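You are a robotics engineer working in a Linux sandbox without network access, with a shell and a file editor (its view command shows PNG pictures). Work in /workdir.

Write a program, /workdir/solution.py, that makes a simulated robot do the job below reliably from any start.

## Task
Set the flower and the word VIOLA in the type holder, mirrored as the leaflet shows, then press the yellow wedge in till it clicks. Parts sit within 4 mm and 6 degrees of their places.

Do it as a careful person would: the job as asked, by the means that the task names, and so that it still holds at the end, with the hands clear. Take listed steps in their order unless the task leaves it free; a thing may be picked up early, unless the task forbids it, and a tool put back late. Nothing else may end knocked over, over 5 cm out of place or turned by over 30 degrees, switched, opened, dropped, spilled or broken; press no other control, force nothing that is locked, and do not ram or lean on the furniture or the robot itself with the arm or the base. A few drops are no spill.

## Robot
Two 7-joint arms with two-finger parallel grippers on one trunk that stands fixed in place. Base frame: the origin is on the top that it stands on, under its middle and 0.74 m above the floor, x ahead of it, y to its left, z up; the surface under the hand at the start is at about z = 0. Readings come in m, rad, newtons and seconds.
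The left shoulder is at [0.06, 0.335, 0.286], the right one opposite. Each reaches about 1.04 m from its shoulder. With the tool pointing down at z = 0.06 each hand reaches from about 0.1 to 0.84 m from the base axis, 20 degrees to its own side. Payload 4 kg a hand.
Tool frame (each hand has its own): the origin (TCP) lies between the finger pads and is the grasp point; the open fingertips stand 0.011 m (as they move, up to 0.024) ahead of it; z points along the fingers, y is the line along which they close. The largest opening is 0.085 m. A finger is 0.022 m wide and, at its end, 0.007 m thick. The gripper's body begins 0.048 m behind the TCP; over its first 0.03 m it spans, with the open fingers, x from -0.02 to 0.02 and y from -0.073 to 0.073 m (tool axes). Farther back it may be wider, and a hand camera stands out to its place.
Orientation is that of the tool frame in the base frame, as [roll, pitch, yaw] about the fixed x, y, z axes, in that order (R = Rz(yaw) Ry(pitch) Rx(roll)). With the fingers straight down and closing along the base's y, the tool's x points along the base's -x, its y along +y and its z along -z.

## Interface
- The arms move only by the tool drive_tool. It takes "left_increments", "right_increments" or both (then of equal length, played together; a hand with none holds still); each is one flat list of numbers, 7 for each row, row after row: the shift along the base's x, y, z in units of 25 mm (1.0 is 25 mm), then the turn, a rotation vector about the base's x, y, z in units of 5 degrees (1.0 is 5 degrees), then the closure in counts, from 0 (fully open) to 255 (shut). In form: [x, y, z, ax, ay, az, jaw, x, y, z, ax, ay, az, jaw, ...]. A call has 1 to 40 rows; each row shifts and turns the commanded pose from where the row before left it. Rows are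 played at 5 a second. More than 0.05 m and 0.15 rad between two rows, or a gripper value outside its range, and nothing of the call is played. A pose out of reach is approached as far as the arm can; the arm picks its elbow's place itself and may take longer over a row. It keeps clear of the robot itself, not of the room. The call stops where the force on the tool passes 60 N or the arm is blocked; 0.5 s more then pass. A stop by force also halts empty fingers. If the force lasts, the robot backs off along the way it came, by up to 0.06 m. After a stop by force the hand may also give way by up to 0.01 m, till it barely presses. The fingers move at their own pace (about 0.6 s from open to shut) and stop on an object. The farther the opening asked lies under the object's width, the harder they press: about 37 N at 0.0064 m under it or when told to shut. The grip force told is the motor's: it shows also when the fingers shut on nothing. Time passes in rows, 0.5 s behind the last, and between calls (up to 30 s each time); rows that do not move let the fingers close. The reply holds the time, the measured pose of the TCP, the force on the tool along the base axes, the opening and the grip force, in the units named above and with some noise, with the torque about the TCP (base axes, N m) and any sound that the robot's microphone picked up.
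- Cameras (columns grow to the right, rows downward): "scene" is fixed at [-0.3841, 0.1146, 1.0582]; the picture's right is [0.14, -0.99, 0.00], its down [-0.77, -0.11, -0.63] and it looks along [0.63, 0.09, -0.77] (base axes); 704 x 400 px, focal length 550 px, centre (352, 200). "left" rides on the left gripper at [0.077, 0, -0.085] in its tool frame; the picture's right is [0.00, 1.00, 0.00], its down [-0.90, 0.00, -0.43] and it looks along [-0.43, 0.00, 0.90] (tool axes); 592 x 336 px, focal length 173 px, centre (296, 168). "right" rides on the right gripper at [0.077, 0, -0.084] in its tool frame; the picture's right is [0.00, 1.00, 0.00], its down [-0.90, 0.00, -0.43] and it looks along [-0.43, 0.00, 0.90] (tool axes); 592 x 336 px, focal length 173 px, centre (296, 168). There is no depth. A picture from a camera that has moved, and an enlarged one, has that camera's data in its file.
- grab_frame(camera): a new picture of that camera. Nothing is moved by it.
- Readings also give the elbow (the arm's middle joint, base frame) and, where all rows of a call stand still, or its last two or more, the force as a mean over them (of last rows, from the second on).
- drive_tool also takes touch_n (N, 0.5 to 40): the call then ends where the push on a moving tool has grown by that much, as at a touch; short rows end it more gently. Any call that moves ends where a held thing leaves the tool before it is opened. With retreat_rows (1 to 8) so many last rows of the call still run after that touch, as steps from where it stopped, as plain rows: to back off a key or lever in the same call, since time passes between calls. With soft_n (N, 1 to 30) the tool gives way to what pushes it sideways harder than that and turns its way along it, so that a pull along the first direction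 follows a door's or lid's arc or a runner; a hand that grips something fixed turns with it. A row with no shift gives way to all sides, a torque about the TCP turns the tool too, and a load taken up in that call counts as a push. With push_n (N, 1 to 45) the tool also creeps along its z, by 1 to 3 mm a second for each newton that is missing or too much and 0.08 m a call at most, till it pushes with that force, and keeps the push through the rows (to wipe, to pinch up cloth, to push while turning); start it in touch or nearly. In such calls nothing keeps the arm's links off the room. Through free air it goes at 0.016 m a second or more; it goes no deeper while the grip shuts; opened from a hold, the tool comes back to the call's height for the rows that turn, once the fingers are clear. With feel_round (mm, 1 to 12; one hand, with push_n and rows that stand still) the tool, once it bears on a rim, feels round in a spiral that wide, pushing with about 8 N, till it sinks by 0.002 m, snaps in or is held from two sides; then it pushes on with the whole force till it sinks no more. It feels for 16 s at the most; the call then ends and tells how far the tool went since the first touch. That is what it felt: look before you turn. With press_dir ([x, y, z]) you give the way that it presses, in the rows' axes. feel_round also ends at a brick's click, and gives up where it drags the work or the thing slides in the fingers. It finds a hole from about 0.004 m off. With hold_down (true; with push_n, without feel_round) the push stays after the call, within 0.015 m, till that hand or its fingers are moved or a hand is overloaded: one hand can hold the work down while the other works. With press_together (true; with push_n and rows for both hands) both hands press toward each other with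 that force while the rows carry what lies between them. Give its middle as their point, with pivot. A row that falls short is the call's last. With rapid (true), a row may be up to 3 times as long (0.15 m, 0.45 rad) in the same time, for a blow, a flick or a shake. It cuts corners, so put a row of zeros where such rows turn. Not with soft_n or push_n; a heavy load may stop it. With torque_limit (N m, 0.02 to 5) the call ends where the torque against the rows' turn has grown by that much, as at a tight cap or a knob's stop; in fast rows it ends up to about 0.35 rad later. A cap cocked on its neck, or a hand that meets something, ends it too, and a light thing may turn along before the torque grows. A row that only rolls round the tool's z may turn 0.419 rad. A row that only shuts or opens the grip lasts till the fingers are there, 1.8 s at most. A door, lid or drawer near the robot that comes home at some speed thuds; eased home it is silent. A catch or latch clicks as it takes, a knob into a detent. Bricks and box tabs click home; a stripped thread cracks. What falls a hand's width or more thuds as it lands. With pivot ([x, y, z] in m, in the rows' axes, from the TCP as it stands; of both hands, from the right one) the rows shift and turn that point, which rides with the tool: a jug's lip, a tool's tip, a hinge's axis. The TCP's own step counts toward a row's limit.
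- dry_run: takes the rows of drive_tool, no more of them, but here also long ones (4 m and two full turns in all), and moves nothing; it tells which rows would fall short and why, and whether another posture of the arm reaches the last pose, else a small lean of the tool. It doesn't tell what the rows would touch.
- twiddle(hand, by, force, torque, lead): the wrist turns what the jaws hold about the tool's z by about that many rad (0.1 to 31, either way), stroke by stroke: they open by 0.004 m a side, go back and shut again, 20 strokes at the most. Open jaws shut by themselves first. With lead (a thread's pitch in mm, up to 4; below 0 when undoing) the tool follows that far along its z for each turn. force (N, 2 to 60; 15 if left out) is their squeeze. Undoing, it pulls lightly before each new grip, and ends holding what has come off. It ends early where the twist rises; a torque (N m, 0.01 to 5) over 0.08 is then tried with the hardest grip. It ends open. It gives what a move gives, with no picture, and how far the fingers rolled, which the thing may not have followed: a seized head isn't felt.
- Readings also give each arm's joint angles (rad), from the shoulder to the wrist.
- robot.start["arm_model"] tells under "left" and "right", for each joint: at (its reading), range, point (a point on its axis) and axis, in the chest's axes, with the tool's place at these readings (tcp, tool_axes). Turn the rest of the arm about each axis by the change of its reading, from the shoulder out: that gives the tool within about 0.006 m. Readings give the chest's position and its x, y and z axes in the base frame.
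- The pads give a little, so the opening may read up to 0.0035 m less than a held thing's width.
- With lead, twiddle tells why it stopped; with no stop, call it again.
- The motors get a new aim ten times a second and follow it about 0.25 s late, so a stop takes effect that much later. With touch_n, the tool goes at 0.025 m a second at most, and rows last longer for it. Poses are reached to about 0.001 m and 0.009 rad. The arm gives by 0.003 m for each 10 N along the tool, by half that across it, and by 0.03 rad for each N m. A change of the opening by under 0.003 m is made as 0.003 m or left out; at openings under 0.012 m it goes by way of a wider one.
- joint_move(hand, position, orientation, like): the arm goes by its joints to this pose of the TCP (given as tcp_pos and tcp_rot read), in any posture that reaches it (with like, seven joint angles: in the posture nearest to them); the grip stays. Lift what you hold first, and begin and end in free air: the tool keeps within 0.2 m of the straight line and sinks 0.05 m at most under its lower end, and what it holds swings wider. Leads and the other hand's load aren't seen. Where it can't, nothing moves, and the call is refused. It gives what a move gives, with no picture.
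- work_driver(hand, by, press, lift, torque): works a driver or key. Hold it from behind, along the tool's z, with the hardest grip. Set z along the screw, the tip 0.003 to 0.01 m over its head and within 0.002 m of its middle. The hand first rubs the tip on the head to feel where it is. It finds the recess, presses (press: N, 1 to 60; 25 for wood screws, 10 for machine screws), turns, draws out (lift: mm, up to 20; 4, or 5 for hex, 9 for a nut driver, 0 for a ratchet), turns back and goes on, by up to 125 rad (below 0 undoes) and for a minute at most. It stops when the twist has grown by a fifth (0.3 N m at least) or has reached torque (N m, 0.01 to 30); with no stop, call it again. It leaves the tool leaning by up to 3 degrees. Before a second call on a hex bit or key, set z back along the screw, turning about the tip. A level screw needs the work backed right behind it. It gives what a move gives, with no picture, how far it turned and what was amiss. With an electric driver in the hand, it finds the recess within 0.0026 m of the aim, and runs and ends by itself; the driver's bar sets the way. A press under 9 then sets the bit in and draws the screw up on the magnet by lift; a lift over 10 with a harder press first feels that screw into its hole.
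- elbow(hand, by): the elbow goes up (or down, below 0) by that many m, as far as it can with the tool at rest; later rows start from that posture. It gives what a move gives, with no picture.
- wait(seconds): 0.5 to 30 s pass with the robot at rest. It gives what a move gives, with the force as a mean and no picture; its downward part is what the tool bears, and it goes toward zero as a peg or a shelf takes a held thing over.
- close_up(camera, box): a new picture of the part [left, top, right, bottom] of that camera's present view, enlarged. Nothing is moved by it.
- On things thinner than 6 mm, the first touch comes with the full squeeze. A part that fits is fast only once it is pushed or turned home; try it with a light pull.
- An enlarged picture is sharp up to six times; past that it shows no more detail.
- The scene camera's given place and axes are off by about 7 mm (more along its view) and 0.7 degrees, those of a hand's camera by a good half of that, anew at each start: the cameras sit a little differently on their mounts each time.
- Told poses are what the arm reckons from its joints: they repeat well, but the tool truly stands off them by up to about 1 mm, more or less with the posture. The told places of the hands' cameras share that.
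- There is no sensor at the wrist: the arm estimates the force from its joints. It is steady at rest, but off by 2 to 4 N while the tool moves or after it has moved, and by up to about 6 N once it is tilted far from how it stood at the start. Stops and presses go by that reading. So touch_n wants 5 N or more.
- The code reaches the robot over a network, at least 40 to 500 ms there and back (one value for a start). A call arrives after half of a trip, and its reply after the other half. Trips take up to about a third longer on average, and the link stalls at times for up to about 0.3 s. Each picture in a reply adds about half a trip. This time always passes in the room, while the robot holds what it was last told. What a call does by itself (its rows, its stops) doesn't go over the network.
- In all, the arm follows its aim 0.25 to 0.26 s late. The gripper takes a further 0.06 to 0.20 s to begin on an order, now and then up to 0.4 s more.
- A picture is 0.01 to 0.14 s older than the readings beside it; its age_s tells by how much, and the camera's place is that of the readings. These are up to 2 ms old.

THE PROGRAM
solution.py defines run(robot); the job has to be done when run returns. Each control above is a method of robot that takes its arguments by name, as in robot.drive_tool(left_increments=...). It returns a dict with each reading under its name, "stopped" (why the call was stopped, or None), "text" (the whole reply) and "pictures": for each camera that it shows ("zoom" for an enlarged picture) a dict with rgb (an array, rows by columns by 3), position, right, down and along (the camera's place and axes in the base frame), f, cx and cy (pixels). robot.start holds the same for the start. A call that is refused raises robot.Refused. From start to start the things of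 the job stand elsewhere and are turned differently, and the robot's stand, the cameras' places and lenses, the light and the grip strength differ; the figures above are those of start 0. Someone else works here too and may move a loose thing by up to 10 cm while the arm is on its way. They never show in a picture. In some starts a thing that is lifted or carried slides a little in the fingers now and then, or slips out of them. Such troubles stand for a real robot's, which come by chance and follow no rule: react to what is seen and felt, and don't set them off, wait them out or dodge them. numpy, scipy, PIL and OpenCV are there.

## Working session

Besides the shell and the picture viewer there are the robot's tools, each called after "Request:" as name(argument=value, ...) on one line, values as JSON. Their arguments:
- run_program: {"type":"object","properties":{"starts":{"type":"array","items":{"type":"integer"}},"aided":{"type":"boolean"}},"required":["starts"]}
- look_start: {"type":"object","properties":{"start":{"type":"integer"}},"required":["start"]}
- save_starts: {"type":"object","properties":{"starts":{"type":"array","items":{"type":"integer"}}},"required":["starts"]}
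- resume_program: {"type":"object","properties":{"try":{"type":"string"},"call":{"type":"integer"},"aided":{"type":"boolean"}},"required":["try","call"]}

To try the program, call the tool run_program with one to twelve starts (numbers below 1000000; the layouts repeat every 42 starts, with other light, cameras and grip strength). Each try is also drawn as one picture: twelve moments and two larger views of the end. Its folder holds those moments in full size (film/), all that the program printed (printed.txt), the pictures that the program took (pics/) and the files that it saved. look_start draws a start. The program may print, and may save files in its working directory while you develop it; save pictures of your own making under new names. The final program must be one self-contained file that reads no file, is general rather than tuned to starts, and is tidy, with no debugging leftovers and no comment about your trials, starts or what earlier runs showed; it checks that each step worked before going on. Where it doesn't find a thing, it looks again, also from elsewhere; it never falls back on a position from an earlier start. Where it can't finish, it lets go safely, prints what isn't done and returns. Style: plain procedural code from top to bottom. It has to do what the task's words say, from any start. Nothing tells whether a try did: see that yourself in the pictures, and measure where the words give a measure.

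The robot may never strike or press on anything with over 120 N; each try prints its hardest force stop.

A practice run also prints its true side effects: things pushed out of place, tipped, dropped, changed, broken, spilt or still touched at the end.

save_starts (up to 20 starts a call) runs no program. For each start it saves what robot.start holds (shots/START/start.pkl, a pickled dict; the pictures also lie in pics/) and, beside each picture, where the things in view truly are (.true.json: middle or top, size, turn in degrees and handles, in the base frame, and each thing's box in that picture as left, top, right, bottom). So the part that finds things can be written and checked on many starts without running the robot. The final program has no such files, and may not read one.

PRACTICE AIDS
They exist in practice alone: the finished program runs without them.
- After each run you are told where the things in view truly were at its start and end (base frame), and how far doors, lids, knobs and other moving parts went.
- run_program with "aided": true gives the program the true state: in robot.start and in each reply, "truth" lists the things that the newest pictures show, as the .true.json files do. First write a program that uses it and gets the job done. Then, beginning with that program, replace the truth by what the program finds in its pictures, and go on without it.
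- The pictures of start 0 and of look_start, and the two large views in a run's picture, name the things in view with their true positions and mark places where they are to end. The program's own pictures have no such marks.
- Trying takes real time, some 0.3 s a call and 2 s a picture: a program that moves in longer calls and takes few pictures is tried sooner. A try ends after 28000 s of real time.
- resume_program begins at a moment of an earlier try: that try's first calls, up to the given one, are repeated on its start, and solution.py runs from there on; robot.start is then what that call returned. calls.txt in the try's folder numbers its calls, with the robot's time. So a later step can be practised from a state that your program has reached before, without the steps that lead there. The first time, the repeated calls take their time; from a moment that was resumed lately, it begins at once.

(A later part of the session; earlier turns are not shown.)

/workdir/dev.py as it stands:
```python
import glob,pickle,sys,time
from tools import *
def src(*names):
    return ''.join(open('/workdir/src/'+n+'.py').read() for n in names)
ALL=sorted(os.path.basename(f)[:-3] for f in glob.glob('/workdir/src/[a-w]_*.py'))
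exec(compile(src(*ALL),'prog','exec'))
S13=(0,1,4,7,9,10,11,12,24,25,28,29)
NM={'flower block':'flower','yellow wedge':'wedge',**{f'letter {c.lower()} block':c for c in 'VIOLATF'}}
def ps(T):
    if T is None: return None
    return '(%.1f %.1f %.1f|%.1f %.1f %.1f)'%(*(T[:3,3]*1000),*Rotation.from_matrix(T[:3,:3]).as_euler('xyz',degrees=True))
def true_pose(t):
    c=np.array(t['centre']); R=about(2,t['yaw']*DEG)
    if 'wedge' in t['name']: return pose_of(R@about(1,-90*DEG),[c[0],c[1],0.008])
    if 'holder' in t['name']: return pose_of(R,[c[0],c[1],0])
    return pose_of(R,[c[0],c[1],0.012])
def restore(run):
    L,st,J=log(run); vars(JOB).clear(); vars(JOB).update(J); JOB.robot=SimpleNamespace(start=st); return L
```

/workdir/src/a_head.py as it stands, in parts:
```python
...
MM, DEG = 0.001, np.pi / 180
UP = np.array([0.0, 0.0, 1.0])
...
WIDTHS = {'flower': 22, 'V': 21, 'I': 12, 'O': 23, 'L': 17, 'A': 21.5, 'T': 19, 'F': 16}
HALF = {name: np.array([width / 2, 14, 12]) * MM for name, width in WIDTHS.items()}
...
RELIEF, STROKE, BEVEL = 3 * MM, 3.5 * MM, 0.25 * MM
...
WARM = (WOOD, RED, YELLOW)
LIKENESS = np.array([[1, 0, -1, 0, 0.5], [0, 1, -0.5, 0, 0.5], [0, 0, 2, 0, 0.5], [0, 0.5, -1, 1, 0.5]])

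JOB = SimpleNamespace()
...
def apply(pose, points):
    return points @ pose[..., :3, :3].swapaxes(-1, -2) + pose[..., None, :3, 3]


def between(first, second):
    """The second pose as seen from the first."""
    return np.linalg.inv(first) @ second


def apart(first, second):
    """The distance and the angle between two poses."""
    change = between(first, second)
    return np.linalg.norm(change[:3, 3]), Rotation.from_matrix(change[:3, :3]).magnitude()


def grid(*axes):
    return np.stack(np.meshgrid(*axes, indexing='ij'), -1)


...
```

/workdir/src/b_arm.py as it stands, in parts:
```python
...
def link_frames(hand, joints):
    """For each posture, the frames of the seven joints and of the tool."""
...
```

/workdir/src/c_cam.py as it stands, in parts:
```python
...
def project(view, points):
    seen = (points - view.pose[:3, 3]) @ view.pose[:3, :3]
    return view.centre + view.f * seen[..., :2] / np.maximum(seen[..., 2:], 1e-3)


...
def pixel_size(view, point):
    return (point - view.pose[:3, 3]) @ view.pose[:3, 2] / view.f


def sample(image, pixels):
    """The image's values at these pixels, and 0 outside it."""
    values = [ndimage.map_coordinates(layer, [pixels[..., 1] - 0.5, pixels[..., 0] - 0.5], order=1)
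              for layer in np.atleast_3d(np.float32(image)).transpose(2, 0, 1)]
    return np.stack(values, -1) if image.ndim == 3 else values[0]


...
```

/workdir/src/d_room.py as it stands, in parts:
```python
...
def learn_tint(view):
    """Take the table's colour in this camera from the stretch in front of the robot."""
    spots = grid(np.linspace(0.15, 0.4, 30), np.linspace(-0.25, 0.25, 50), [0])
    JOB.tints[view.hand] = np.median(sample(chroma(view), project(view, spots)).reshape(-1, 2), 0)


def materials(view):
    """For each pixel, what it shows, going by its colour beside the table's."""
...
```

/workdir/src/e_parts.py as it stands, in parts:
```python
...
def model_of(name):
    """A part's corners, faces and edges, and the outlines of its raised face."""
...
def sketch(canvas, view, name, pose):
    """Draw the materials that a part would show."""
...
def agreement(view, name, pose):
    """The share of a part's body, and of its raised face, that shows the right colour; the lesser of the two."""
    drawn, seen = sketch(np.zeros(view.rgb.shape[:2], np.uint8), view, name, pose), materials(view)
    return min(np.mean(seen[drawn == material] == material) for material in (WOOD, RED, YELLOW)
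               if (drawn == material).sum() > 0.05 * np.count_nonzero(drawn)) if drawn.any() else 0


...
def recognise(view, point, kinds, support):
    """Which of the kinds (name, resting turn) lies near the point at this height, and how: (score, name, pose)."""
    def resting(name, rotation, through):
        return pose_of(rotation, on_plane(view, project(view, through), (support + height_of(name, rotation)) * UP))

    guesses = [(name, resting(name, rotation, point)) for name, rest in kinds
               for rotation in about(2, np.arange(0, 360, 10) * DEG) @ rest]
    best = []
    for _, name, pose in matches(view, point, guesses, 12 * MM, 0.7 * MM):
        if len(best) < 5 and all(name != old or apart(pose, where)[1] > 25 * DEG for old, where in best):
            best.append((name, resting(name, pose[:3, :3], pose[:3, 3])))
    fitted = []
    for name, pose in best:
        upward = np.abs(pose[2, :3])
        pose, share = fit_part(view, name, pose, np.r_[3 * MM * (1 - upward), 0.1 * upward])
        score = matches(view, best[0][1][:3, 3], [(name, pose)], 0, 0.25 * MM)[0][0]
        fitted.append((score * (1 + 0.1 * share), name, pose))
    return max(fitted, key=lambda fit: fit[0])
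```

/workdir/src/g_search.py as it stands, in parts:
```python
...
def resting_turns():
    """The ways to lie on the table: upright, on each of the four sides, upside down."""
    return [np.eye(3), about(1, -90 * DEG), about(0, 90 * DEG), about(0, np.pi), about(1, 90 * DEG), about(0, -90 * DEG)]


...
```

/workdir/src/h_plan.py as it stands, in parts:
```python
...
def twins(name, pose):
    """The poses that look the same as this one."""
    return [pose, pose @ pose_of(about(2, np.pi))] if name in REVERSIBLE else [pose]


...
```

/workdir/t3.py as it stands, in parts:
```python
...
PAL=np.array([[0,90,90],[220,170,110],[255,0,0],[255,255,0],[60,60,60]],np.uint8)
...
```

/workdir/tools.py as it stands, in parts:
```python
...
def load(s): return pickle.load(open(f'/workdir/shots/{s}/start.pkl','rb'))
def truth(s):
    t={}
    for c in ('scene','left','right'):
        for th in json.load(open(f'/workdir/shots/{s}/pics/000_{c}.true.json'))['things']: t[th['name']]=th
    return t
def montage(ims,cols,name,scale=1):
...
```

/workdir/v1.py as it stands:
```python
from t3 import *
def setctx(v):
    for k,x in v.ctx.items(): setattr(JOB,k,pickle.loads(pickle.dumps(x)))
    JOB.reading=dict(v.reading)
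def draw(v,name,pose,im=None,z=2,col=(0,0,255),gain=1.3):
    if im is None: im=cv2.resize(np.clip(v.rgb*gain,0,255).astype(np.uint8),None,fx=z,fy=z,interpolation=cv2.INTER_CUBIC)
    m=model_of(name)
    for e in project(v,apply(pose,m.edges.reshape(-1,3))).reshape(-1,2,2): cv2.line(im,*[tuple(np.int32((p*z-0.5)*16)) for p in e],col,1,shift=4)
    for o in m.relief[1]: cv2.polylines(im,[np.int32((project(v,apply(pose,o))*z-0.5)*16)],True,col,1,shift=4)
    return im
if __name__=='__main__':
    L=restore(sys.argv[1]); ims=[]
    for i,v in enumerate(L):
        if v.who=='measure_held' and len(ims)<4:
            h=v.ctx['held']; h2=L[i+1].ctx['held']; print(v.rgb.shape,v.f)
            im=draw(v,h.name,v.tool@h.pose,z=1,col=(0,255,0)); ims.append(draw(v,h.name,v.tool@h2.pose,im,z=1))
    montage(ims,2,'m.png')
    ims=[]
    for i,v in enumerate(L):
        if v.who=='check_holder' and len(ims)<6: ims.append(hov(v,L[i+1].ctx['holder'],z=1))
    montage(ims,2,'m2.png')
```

View /workdir/m.png

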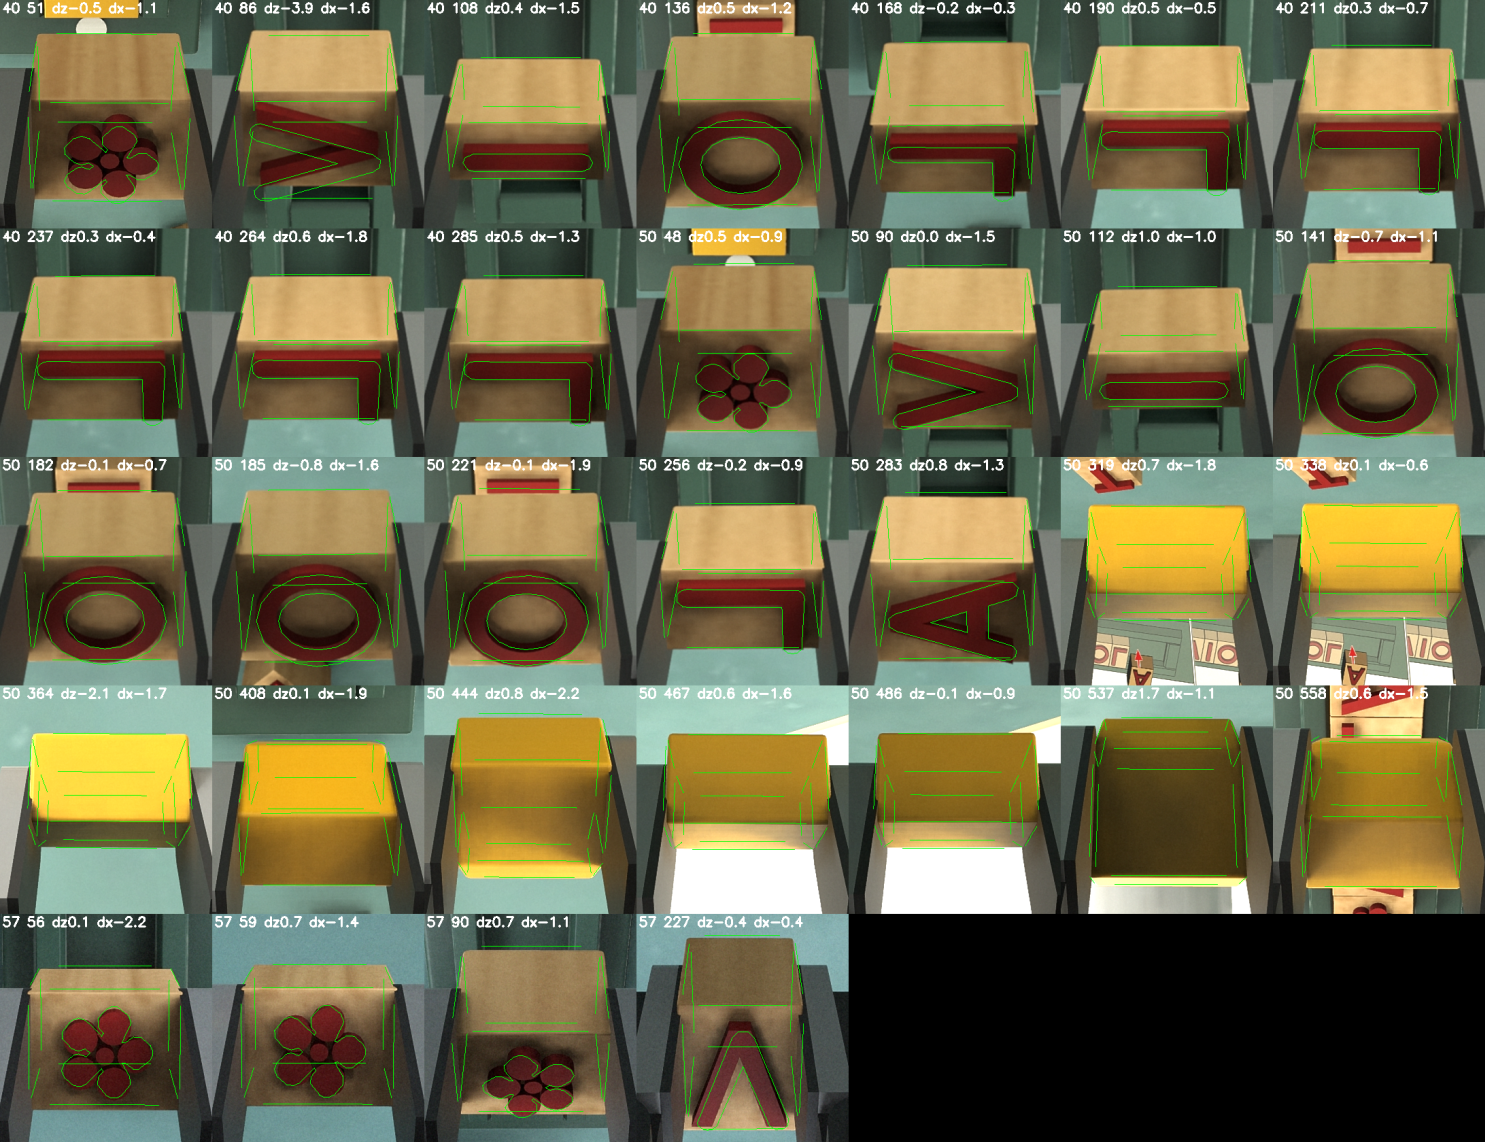

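```bash
cd /workdir && grep -E "travel \('l|REFUSED|route (None|[23])" runs/015_start0/out.txt | awk '$1>430 && $1<545' | cut -c1-140; echo; grep -E "travel \('r', False" -B2 runs/015_start7/out.txt | head -4 | cut -c1-150; grep -n "joint_move" runs/015_start0/calls.txt | awk -F: '$1>205 && $1<232' | cut -c1-260
```

```text
 430.3 travel ('l', False, [-0.62, 0.45, -1.04, 2.23, -2.56, -0.76, -1.66], '(361.1 367.9 124.6|180.0 0.3 -115.7)') 
 435.7 travel ('l', True, [-0.81, 0.49, -0.95, 2.28, -2.47, -0.67, -1.84], '(344.8 355.5 105.3|179.8 0.2 -110.9)') 
 443.8 travel ('l', True, [-1.01, 0.6, -0.77, 2.0, -2.55, -0.78, -1.69], '(399.7 500.4 105.1|-180.0 -0.1 -90.1)') 
 451.5 route 2 
 460.4 travel ('l', True, [0.39, 0.6, 0.37, 2.21, -2.23, -0.64, -2.46], '(400.1 488.8 106.7|179.8 40.0 -90.2)') 
 466.7 REFUSED joint_move it found no way there; nothing moved
 466.7 travel ('l', False, [0.48, 0.71, 0.32, 2.19, -2.13, -0.78, 0.44], '(400.0 491.0 106.2|180.0 40.0 -88.6)') 
 466.7 travel ('l', True, [0.39, 0.6, 0.37, 2.21, -2.23, -0.64, -2.46], '(400.0 491.0 106.2|180.0 40.0 -88.6)') 
 479.9 travel ('l', True, [0.39, 0.6, 0.37, 2.21, -2.23, -0.64, -2.46], '(400.1 489.0 106.7|-179.9 39.8 -89.7)') 
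 486.4 REFUSED joint_move it found no way there; nothing moved
 486.4 travel ('l', False, [0.29, 0.83, 0.28, 1.78, -2.59, -1.14, 0.62], '(400.5 487.9 106.6|179.9 39.9 -89.7)') 
 486.4 travel ('l', True, [0.39, 0.6, 0.37, 2.21, -2.23, -0.64, -2.46], '(400.5 487.9 106.6|179.9 39.9 -89.7)') 
 499.4 travel ('l', True, [0.39, 0.6, 0.37, 2.21, -2.23, -0.64, -2.46], '(400.8 488.5 106.8|-179.9 40.1 -89.9)') 
 513.9 travel ('l', False, [-0.08, 0.95, 0.0, 1.41, -2.7, -1.56, 0.41], '(420.0 510.2 106.7|-179.9 -24.9 -179.7)') 
 521.1 travel ('l', True, [-0.47, 0.95, -0.26, 1.47, -2.76, -1.63, 0.07], '(341.6 507.1 105.6|-179.9 -49.9 179.1)') 
 537.0 travel ('l', True, [-0.92, 1.02, -0.76, 1.43, -2.71, -1.63, 2.69], '(365.1 508.6 107.6|-179.9 39.9 30.3)') 

 178.2 travel ('l', True, [0.0, -0.3, 0.0, 1.2, 0.0, 1.7, 0.0], '(341.9 328.7 618.3|-180.0 -31.1 -0.2)') 
 178.2 route None 
 178.2 travel ('r', False, [0.0, -0.1, 0.0, 1.35, 0.0, 1.9, 0.0], '(341.4 -328.6 618.2|-179.9 -31.1 0.0)') 
--
211:211 319.1 s joint_move
218:218 330.8 s joint_move
225:225 338.3 s joint_move
```

```bash
cd /workdir && sed -n 203,212p runs/015_start0/calls.txt; cat src/a_head.py src/b_arm.py > solution.py; cat >> solution.py <<'E'

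import pickle
def run(robot):
    J=pickle.load(open('/workdir/runs/015_start0/log.pkl','rb'))[2]; JOB.arms=J['arms']
    q0=np.array(robot.start['left_joint angles']); q1=np.array([-1.38, 0.79, -0.3, 1.93, -0.56, 1.06, 2.6]); print(q0)
    def go(q,like=True):
        pose=link_frames('left',q)[0,7]
        try:
            r=robot.joint_move(hand='left',position=pose[:3,3].tolist(),orientation=Rotation.from_matrix(pose[:3,:3]).as_euler('xyz').tolist(),**({'like':q.tolist()} if like else {}))
            print('ok',q.round(2),(np.array(r['left_joint angles'])-q).round(2),r['left_tcp_pos'],r['stopped'],r['t']); return True
        except robot.Refused as e: print('refused',q.round(2),e); return False
    for f in (1,0.95,0.9,0.8,0.5):
        if go(q0+(q1-q0)*f): break
    go(q1)
    go(q0)
    go(q1)
E
```

```text
203 308.3 s joint_move
204 311.4 s joint_move
205 311.5 s dry_run
206 311.6 s close_up
207 313.2 s drive_tool
208 315.3 s drive_tool
209 316.3 s drive_tool
210 317.7 s drive_tool
211 319.1 s joint_move
212 319.2 s dry_run
```

Request:
resume_program(try="015_start0", call=209)

```text
start 0: the program ran to its end; ended at 328 s after 7 calls; force stops 0; side effects: ty wedge is still touched; picture: runs/016_start0/film.png
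truly, at the start (base frame, m): type holder middle [0.308, 0.234, 0.014], turned -132.0 degrees; flower block middle [0.416, 0.234, 0.013], turned 175.0 degrees; letter v block middle [0.363, 0.163, 0.013], turned 55.0 degrees; letter i block middle [0.286, 0.096, 0.013], turned -150.0 degrees; letter o block middle [0.461, 0.166, 0.013], turned 60.0 degrees; letter l block middle [0.185, 0.266, 0.013], turned 13.0 degrees; letter a block middle [0.21, 0.057, 0.013], turned -108.0 degrees; yellow wedge middle [0.374, 0.421, 0.008], turned -67.0 degrees; leaflet middle [0.567, 0.051, 0.133], turned -140.0 degrees; letter t block middle [0.437, 0.397, 0.013], turned -131.0 degrees; letter f block middle [0.14, 0.1, 0.013], turned -141.0 degrees
truly, at the end (base frame, m): type holder middle [0.308, 0.234, 0.014], turned -132.0 degrees; flower block middle [0.27, 0.192, 0.029], turned -132.0 degrees; letter v block middle [0.285, 0.208, 0.029], turned -132.0 degrees; letter i block middle [0.296, 0.22, 0.029], turned -132.0 degrees; letter o block middle [0.308, 0.234, 0.029], turned 48.0 degrees; letter l block middle [0.321, 0.248, 0.029], turned -132.0 degrees; letter a block middle [0.334, 0.263, 0.029], turned -132.0 degrees; yellow wedge middle [0.353, 0.501, 0.095], turned 120.0 degrees; letter t block middle [0.437, 0.397, 0.013], turned -131.0 degrees
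[-0.911  0.824 -0.019  2.131 -0.899  0.794 -0.243]
refused [-1.38  0.79 -0.3   1.93 -0.56  1.06  2.6 ] it found no way there; nothing moved
refused [-1.36  0.79 -0.29  1.94 -0.58  1.05  2.46] it found no way there; nothing moved
refused [-1.33  0.79 -0.27  1.95 -0.59  1.03  2.32] it found no way there; nothing moved
ok [-1.29  0.8  -0.24  1.97 -0.63  1.01  2.03] [-0.01  0.   -0.01 -0.01  0.01 -0.   -0.01] [0.3556, 0.4987, 0.0918] None 324.9
ok [-1.38  0.79 -0.3   1.93 -0.56  1.06  2.6 ] [-0.02  0.01 -0.02 -0.    0.02 -0.   -0.02] [0.3432, 0.5174, 0.1077] None 327.3
refused [-0.91  0.82 -0.02  2.13 -0.9   0.79 -0.24] it found no way there; nothing moved
ok [-1.38  0.79 -0.3   1.93 -0.56  1.06  2.6 ] [-0.02  0.01 -0.02 -0.    0.02 -0.   -0.02] [0.3432, 0.5173, 0.1075] None 328.1
```

```bash
cd /workdir && cat > v7.py <<'E'
from v1 import *
ims=[]
def crop(v,P,im,half=0.024,n=210):
    c=project(v,P[:3,3]+0.01*UP); h=half/pixel_size(v,P[:3,3]); M=np.array([[n/2/h,0,n/2-c[0]*n/2/h],[0,n/2/h,n/2-c[1]*n/2/h]])
    return cv2.warpAffine(im,M,(n,n),flags=cv2.INTER_CUBIC)
if __name__=='__main__':
  for run,ts in (('015_start7',(109.9,125.4,149.2,241.8,165.2,198.1)),):
    L=restore(run)
    for v in L:
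        if any(abs(v.t-t)<0.06 for t in ts) and v.f>200 and v.who in('look_again','scan'):
            for n in 'va':
                t=v.truth.get(f'letter {n} block')
                if t:
                    P=true_pose(t); c=project(v,P[:3,3])
                    if abs(c[0]-296)<60 and abs(c[1]-168)<60 and between(v.pose,P)[2,3]>0:
                        ims+=[crop(v,P,np.clip(v.rgb*1.2,0,255).astype(np.uint8)),crop(v,P,PAL[materials(v)]),crop(v,P,PAL[sketch(np.zeros(v.rgb.shape[:2],np.uint8),v,n.upper(),P)])]
  print(len(ims)); montage(ims[:24],6,'m.png')
E
python v7.py
```

```text
24
```

View /workdir/m.png

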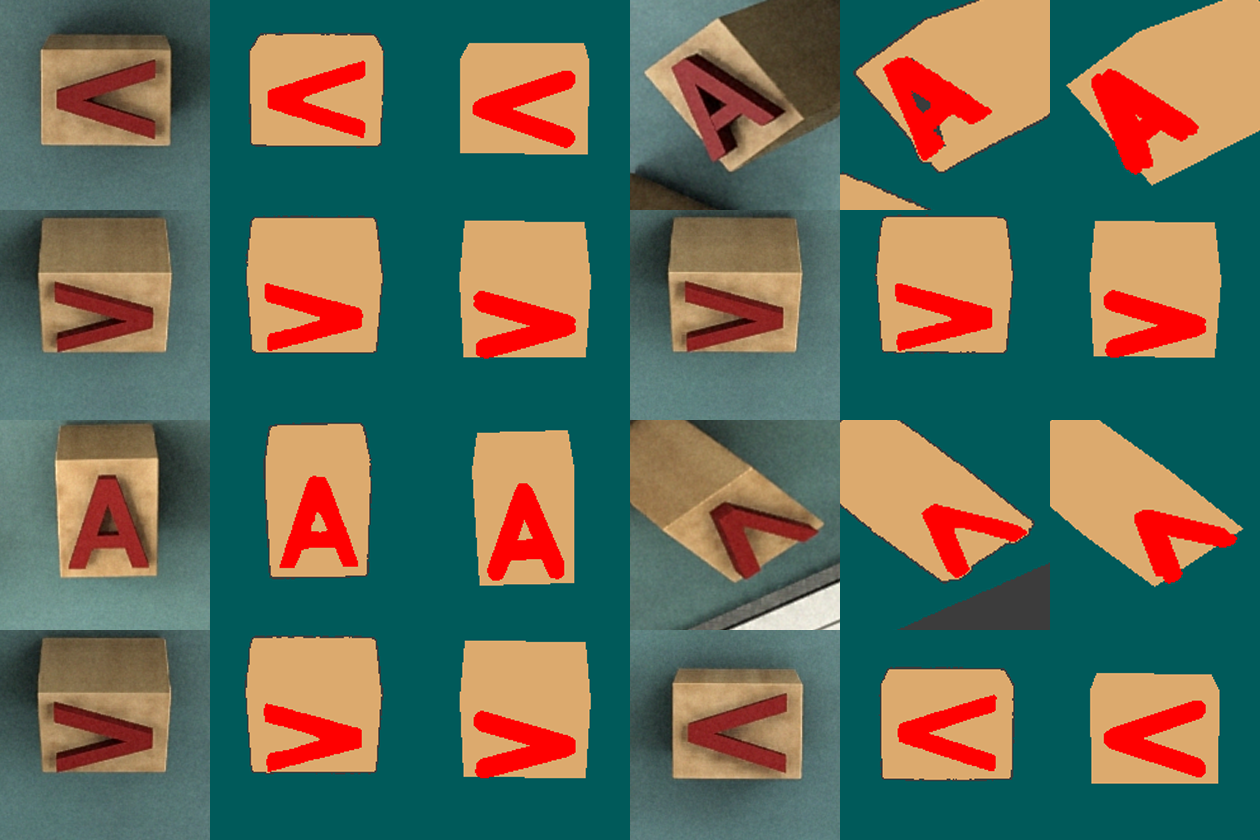

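```bash
cd /workdir && python - <<'E'
def sub(f,a,b):
    s=open(f).read(); assert a in s,(f,a); open(f,'w').write(s.replace(a,b))
sub('src/a_head.py',"[0, 0, 2, 0, 0.5]","[-3, -4, 5, -4, 0.5]")
sub('src/e_parts.py',"[(name, pose)], 0, 0.25 * MM)[0][0]","[(name, pose)], 1 * MM, 0.25 * MM)[0][0]")
sub('src/e_parts.py',"    return max(fitted, key=lambda fit: fit[0])","    JOB.share = fitted\n    return max(fitted, key=lambda fit: fit[0])")
E
cat > v8.py <<'E'
from v1 import *
import dev
def cases(runs):
    for run in runs:
        L=restore(run); seen=set()
        if run.startswith('013'):
            JOB.tints={}; V=[v for v in L if v.f<200]; learn_tint(V[1]); learn_tint(V[3]); T=truth(int(run[9:]))
        for v in L:
            if run.startswith('013'):
                if getattr(v,'what','') not in NM: continue
                JOB.places={}; JOB.set={}; JOB.holder=None; JOB.held=None; JOB.reading=dict(JOB.reading); JOB.reading[v.hand+'_finger_gap']=.085
                yield run,v,NM[v.what],true_pose(T[v.what])
            elif v.who in('scan','look_again') and v.f>200:
                for n,t in v.truth.items():
                    if n not in NM or abs(t['centre'][2]-(0.008 if 'wedge' in n else 0.013))>0.002: continue
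                    P=true_pose(t); c=project(v,P[:3,3]); key=(n,*np.round(v.pose[:3,3],2),*np.round(P[:2,3],2))
                    if abs(c[0]-296)<150 and abs(c[1]-168)<100 and between(v.pose,P)[2,3]>0 and key not in seen:
                        seen.add(key); setctx(v); JOB.places={}; yield run,v,NM[n],P
if __name__=='__main__':
    E=[]; rng=np.random.default_rng(0)
    for run,v,n,P in cases(sys.argv[1:]):
        kinds=[('wedge',t) for t in resting_turns()[:4]] if n=='wedge' else [(m,np.eye(3)) for m in WIDTHS]
        sc,name,pose=recognise(v,P[:3,3]+np.r_[rng.normal(0,.003,2),0],kinds,0)
        d=(pose-P)[:3,3]*1000; a=min(apart(tw,P)[1]/DEG for tw in twins(name,pose))
        nxt=[f[0] for f in JOB.share if f[1]!=name or min(apart(tw,pose)[1] for tw in twins(name,f[2]))>0.4]
        mg=1-max(nxt)/sc if nxt else 1; ag=agreement(v,name,pose)
        if name!=n or a>4 or np.hypot(*d[:2])>6 or mg<0.03: print(run,getattr(v,'name',''),n,name,d.round(1),round(a,1),'mg %.3f ag %.2f'%(mg,ag))
        E.append((n,a,mg,ag))
    for n in HALF:
        A=np.array([e[1:] for e in E if e[0]==n])
        if len(A): print(n,len(A),'ang max',A[:,0].max().round(1),'margin',A[:,1].min().round(3),np.median(A[:,1]).round(3),'ag',A[:,2].min().round(2))
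E
export OMP_NUM_THREADS=1; (python v8.py $(cd runs; ls -d 013_*) > a.txt & python v8.py 014_start0 015_start0 015_start7 > b.txt; wait; cat a.txt b.txt)
```

```text
013_start10 10l wedge wedge [ 1.8  1.  -0.2] 0.2 mg 0.028 ag 0.90
013_start11 10l A A [ 5.2  1.5 -0.2] 0.9 mg 0.026 ag 0.72
013_start11 11l wedge wedge [ 5.1  1.  -0.2] 0.2 mg 0.027 ag 0.89
013_start12 9l wedge wedge [ 4.3 -0.4 -0.2] 0.2 mg 0.020 ag 0.95
013_start28 10l A A [ 4.   1.  -0.2] 0.4 mg 0.024 ag 0.77
013_start29 11l A A [ 2.3  1.6 -0.2] 0.1 mg 0.017 ag 0.78
013_start29 12l wedge wedge [ 2.1  1.5 -0.2] 2.5 mg 0.009 ag 0.95
013_start4 18r wedge wedge [-1.4  1.5 -0.2] 0.5 mg 0.028 ag 0.96
flower 12 ang max 2.3 margin 0.109 0.16 ag 0.73
V 12 ang max 2.4 margin 0.06 0.084 ag 0.69
I 12 ang max 1.0 margin 0.275 0.498 ag 0.52
O 12 ang max 1.8 margin 0.112 0.185 ag 0.69
L 12 ang max 2.1 margin 0.287 0.374 ag 0.64
A 12 ang max 2.2 margin 0.017 0.04 ag 0.72
T 11 ang max 1.9 margin 0.318 0.361 ag 0.65
F 12 ang max 1.4 margin 0.188 0.263 ag 0.74
wedge 12 ang max 2.5 margin 0.009 0.031 ag 0.89
014_start0 12l A A [ 4.  -1.2 -0.2] 0.1 mg 0.027 ag 0.79
015_start0 74l wedge wedge [ 0.1 -2.7 -0.2] 179.6 mg 0.052 ag 0.93
015_start0 75l wedge wedge [-0.4 -2.1 -0.2] 179.4 mg 0.043 ag 0.95
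015_start0 77l wedge wedge [ 0.4 -1.8 -0.2] 178.6 mg 0.073 ag 0.94
015_start0 83l wedge wedge [ 0.7 -1.8 -0.2] 7.4 mg 0.050 ag 0.93
015_start0 84l wedge wedge [-0.3  1.  -0.2] 173.1 mg 0.002 ag 0.95
015_start7 29l A A [ 0.7  2.7 -0.2] 0.9 mg 0.029 ag 0.79
015_start7 92l A A [ 3.1  1.3 -0.2] 0.3 mg 0.023 ag 0.80
flower 7 ang max 1.4 margin 0.156 0.16 ag 0.84
V 14 ang max 1.7 margin 0.038 0.064 ag 0.78
I 5 ang max 1.3 margin 0.406 0.436 ag 0.7
O 7 ang max 1.1 margin 0.134 0.195 ag 0.74
L 8 ang max 2.1 margin 0.054 0.342 ag 0.7
A 7 ang max 1.7 margin 0.023 0.032 ag 0.78
T 2 ang max 0.6 margin 0.274 0.326 ag 0.69
wedge 10 ang max 179.6 margin 0.002 0.047 ag 0.88
```

```bash
cd /workdir && cat > v9.py <<'E'
from v8 import *
ims=[];got={}
for run,v,n,P in cases(['015_start7','015_start0','014_start0']):
    if n=='wedge': continue
    d=v.pose[:3,3]-P[:3,3]; q=d[2]/np.linalg.norm(d)/pixel_size(v,P[:3,3])*(d[2]/np.linalg.norm(d))**4
    if q>got.get(n,(0,))[0]: got[n]=(q,v,recognise(v,P[:3,3],[(n,np.eye(3))],0)[2])
for n,(q,v,P) in got.items():
    st=np.arange(-150,150)*0.1*MM; G=grid(st,st,[HALF[n][2]+RELIEF])[:,:,0].transpose(1,0,2)[::-1]
    im=np.clip(sample(v.rgb,project(v,apply(P,G.reshape(-1,3))).reshape(300,300,2))*1.5,0,255).astype(np.uint8).copy()
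    for o in model_of(n).relief[1]: cv2.polylines(im,[np.int32(o[:,:2]/MM*10*[1,-1]+150)],True,(0,255,255),1)
    for g in range(0,300,50): cv2.line(im,(g,0),(g,6),(255,255,255)); cv2.line(im,(0,g),(6,g),(255,255,255))
    ims.append(im)
montage(ims,4,'m.png')
E
python v9.py
```

```text
(no output)
```

View /workdir/m.png

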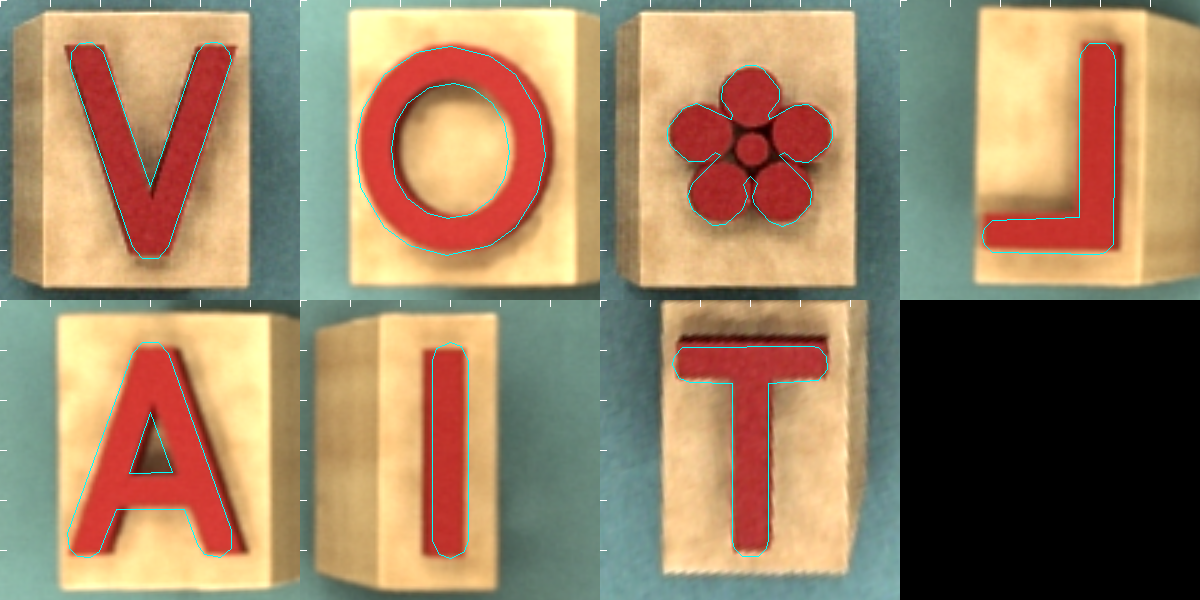

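```bash
cd /workdir && python - <<'E'
def sub(f,a,b):
    s=open(f).read(); assert a in s,(f,a); open(f,'w').write(s.replace(a,b))
sub('src/a_head.py',"[-3, -4, 5, -4, 0.5]","[-5, -9, 10, -9, 0.5]")
sub('src/e_parts.py',"fitted.append((score * (1 + 0.1 * share), name, pose))","fitted.append((score * (1 + 0.1 * share), name, pose))\n        JOB.share2 = getattr(JOB, 'share2', []) + [(round(score*1e6), round(float(share),2))]  # JOB.share")
sub('v8.py',"        sc,name,pose=recognise","        JOB.share2=[]; sc,name,pose=recognise")
sub('v8.py',"if name!=n or a>4 or np.hypot(*d[:2])>6 or mg<0.03: print(run,getattr(v,'name',''),n,name,d.round(1),round(a,1),'mg %.3f ag %.2f'%(mg,ag))","if name!=n or a>4 or np.hypot(*d[:2])>6 or mg<0.03 or n=='wedge': print(run,getattr(v,'name',''),n,name,d.round(1),round(a,1),'mg %.3f ag %.2f'%(mg,ag),[(round(apart(f[2],pose)[1]/DEG),*s) for f,s in sorted(zip(JOB.share,JOB.share2),key=lambda x:-x[0][0])[:3]])")
E
export OMP_NUM_THREADS=1; (python v8.py $(cd runs; ls -d 013_*) > a.txt & python v8.py 014_start0 015_start0 015_start7 > b.txt; wait; cat a.txt b.txt)
```

```text
013_start0 12l wedge wedge [ 2.1 -1.1 -0.2] 0.7 mg 0.036 ag 0.96 [(0, 856, 0.84), (179, 854, 0.47), (91, 848, 0.47)]
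013_start1 12l wedge wedge [ 3.1 -0.8 -0.2] 0.3 mg 0.034 ag 0.93 [(0, 884, 0.84), (179, 879, 0.54), (90, 872, 0.41)]
013_start10 9l A A [ 1.2  0.4 -0.2] 0.3 mg 0.028 ag 0.78 [(0, 2069, 0.94), (180, 2011, 0.94), (1, 1640, 0.94)]
013_start10 10l wedge wedge [ 1.8  1.  -0.2] 0.2 mg 0.028 ag 0.90 [(0, 910, 0.8), (177, 896, 0.64), (93, 886, 0.33)]
013_start11 10l A A [ 5.2  1.5 -0.2] 0.9 mg 0.028 ag 0.72 [(0, 1937, 0.97), (180, 1889, 0.94), (1, 1572, 0.94)]
013_start11 11l wedge wedge [ 5.1  1.  -0.2] 0.2 mg 0.027 ag 0.89 [(0, 849, 1.0), (89, 855, 0.63), (89, 854, 0.63)]
013_start12 9l wedge wedge [ 4.3 -0.4 -0.2] 0.2 mg 0.020 ag 0.95 [(0, 877, 0.85), (90, 890, 0.47), (90, 889, 0.42)]
013_start24 12l wedge wedge [ 0.1 -0.5 -0.2] 0.1 mg 0.035 ag 0.94 [(0, 905, 0.77), (179, 889, 0.58), (95, 866, 0.41)]
013_start25 7l wedge wedge [ 3.7  0.4 -0.2] 0.3 mg 0.030 ag 0.95 [(0, 908, 0.87), (180, 894, 0.7), (96, 872, 0.53)]
013_start28 10l A A [ 4.   1.  -0.2] 0.3 mg 0.018 ag 0.77 [(0, 1969, 1.0), (180, 1933, 1.0), (0, 1456, 1.0)]
013_start28 11l wedge wedge [ 4.   0.9 -0.3] 0.1 mg 0.038 ag 0.90 [(0, 934, 0.82), (180, 914, 0.64), (91, 907, 0.64)]
013_start29 11l A A [ 2.3  1.6 -0.2] 0.1 mg 0.019 ag 0.78 [(0, 2132, 0.92), (180, 2092, 0.91), (0, 1631, 0.92)]
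013_start29 12l wedge wedge [ 2.1  1.5 -0.2] 2.5 mg 0.009 ag 0.95 [(0, 891, 0.66), (179, 881, 0.69), (95, 864, 0.32)]
013_start4 18r wedge wedge [-1.4  1.5 -0.2] 0.5 mg 0.028 ag 0.96 [(0, 970, 0.93), (91, 970, 0.64), (92, 962, 0.6)]
013_start7 12l wedge wedge [ 2.5  1.2 -0.2] 0.1 mg 0.031 ag 0.89 [(0, 921, 0.8), (180, 904, 0.66), (90, 901, 0.62)]
013_start9 7l wedge wedge [-3.7 -2.9 -0.2] 0.3 mg 0.036 ag 0.91 [(0, 946, 0.91), (91, 930, 0.69), (179, 931, 0.61)]
flower 12 ang max 2.3 margin 0.094 0.124 ag 0.73
V 12 ang max 2.4 margin 0.088 0.127 ag 0.69
I 12 ang max 1.0 margin 0.273 0.518 ag 0.52
O 12 ang max 1.8 margin 0.093 0.163 ag 0.69
L 12 ang max 2.1 margin 0.261 0.343 ag 0.64
A 12 ang max 2.2 margin 0.018 0.047 ag 0.72
T 11 ang max 1.9 margin 0.311 0.348 ag 0.65
F 12 ang max 1.4 margin 0.19 0.358 ag 0.74
wedge 12 ang max 2.5 margin 0.009 0.031 ag 0.89
014_start0 7l wedge wedge [ 2.3 -1.2 -0.2] 0.7 mg 0.038 ag 0.96 [(0, 857, 0.81), (180, 855, 0.41), (89, 847, 0.32)]
014_start0 12l A A [ 4.  -1.2 -0.2] 0.1 mg 0.030 ag 0.79 [(0, 2103, 0.89), (179, 2048, 0.85), (0, 1580, 0.86)]
015_start0 7l wedge wedge [ 2.2 -0.9 -0.2] 1.0 mg 0.042 ag 0.96 [(0, 855, 0.81), (178, 846, 0.47), (92, 842, 0.42)]
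015_start0 56l wedge wedge [-0.9  1.1 -0.2] 0.3 mg 0.072 ag 0.95 [(0, 831, 0.85), (180, 802, 0.43), (90, 792, 0.45)]
015_start0 58l wedge wedge [-1.6  1.4 -0.2] 0.2 mg 0.072 ag 0.94 [(0, 825, 0.82), (179, 792, 0.46), (90, 785, 0.45)]
015_start0 74l wedge wedge [ 0.1 -2.7 -0.2] 179.6 mg 0.052 ag 0.93 [(0, 870, 0.74), (90, 845, 0.47), (90, 846, 0.45)]
015_start0 75l wedge wedge [-0.4 -2.1 -0.2] 179.4 mg 0.043 ag 0.95 [(0, 886, 0.79), (90, 865, 0.58), (91, 862, 0.58)]
015_start0 77l wedge wedge [ 0.4 -1.8 -0.2] 178.6 mg 0.073 ag 0.94 [(0, 800, 1.0), (179, 777, 0.49), (90, 765, 0.5)]
015_start0 83l wedge wedge [ 0.7 -1.8 -0.2] 7.4 mg 0.050 ag 0.93 [(0, 866, 0.82), (179, 845, 0.53), (91, 833, 0.47)]
015_start0 84l wedge wedge [-0.3  1.  -0.2] 173.1 mg 0.002 ag 0.95 [(0, 855, 0.9), (180, 864, 0.78), (90, 832, 0.47)]
015_start7 10l wedge wedge [ 3.1  1.7 -0.2] 0.5 mg 0.031 ag 0.88 [(0, 918, 0.82), (180, 903, 0.66), (91, 896, 0.64)]
015_start7 92l A A [ 3.1  1.3 -0.2] 0.3 mg 0.027 ag 0.80 [(0, 2115, 0.97), (180, 2058, 0.97), (0, 1561, 0.97)]
flower 7 ang max 0.7 margin 0.116 0.125 ag 0.84
V 14 ang max 1.7 margin 0.056 0.096 ag 0.78
I 5 ang max 1.3 margin 0.45 0.481 ag 0.7
O 7 ang max 1.1 margin 0.116 0.159 ag 0.74
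L 8 ang max 2.1 margin 0.079 0.328 ag 0.7
A 7 ang max 1.7 margin 0.027 0.038 ag 0.78
T 2 ang max 0.6 margin 0.318 0.355 ag 0.69
wedge 10 ang max 179.6 margin 0.002 0.047 ag 0.88
```

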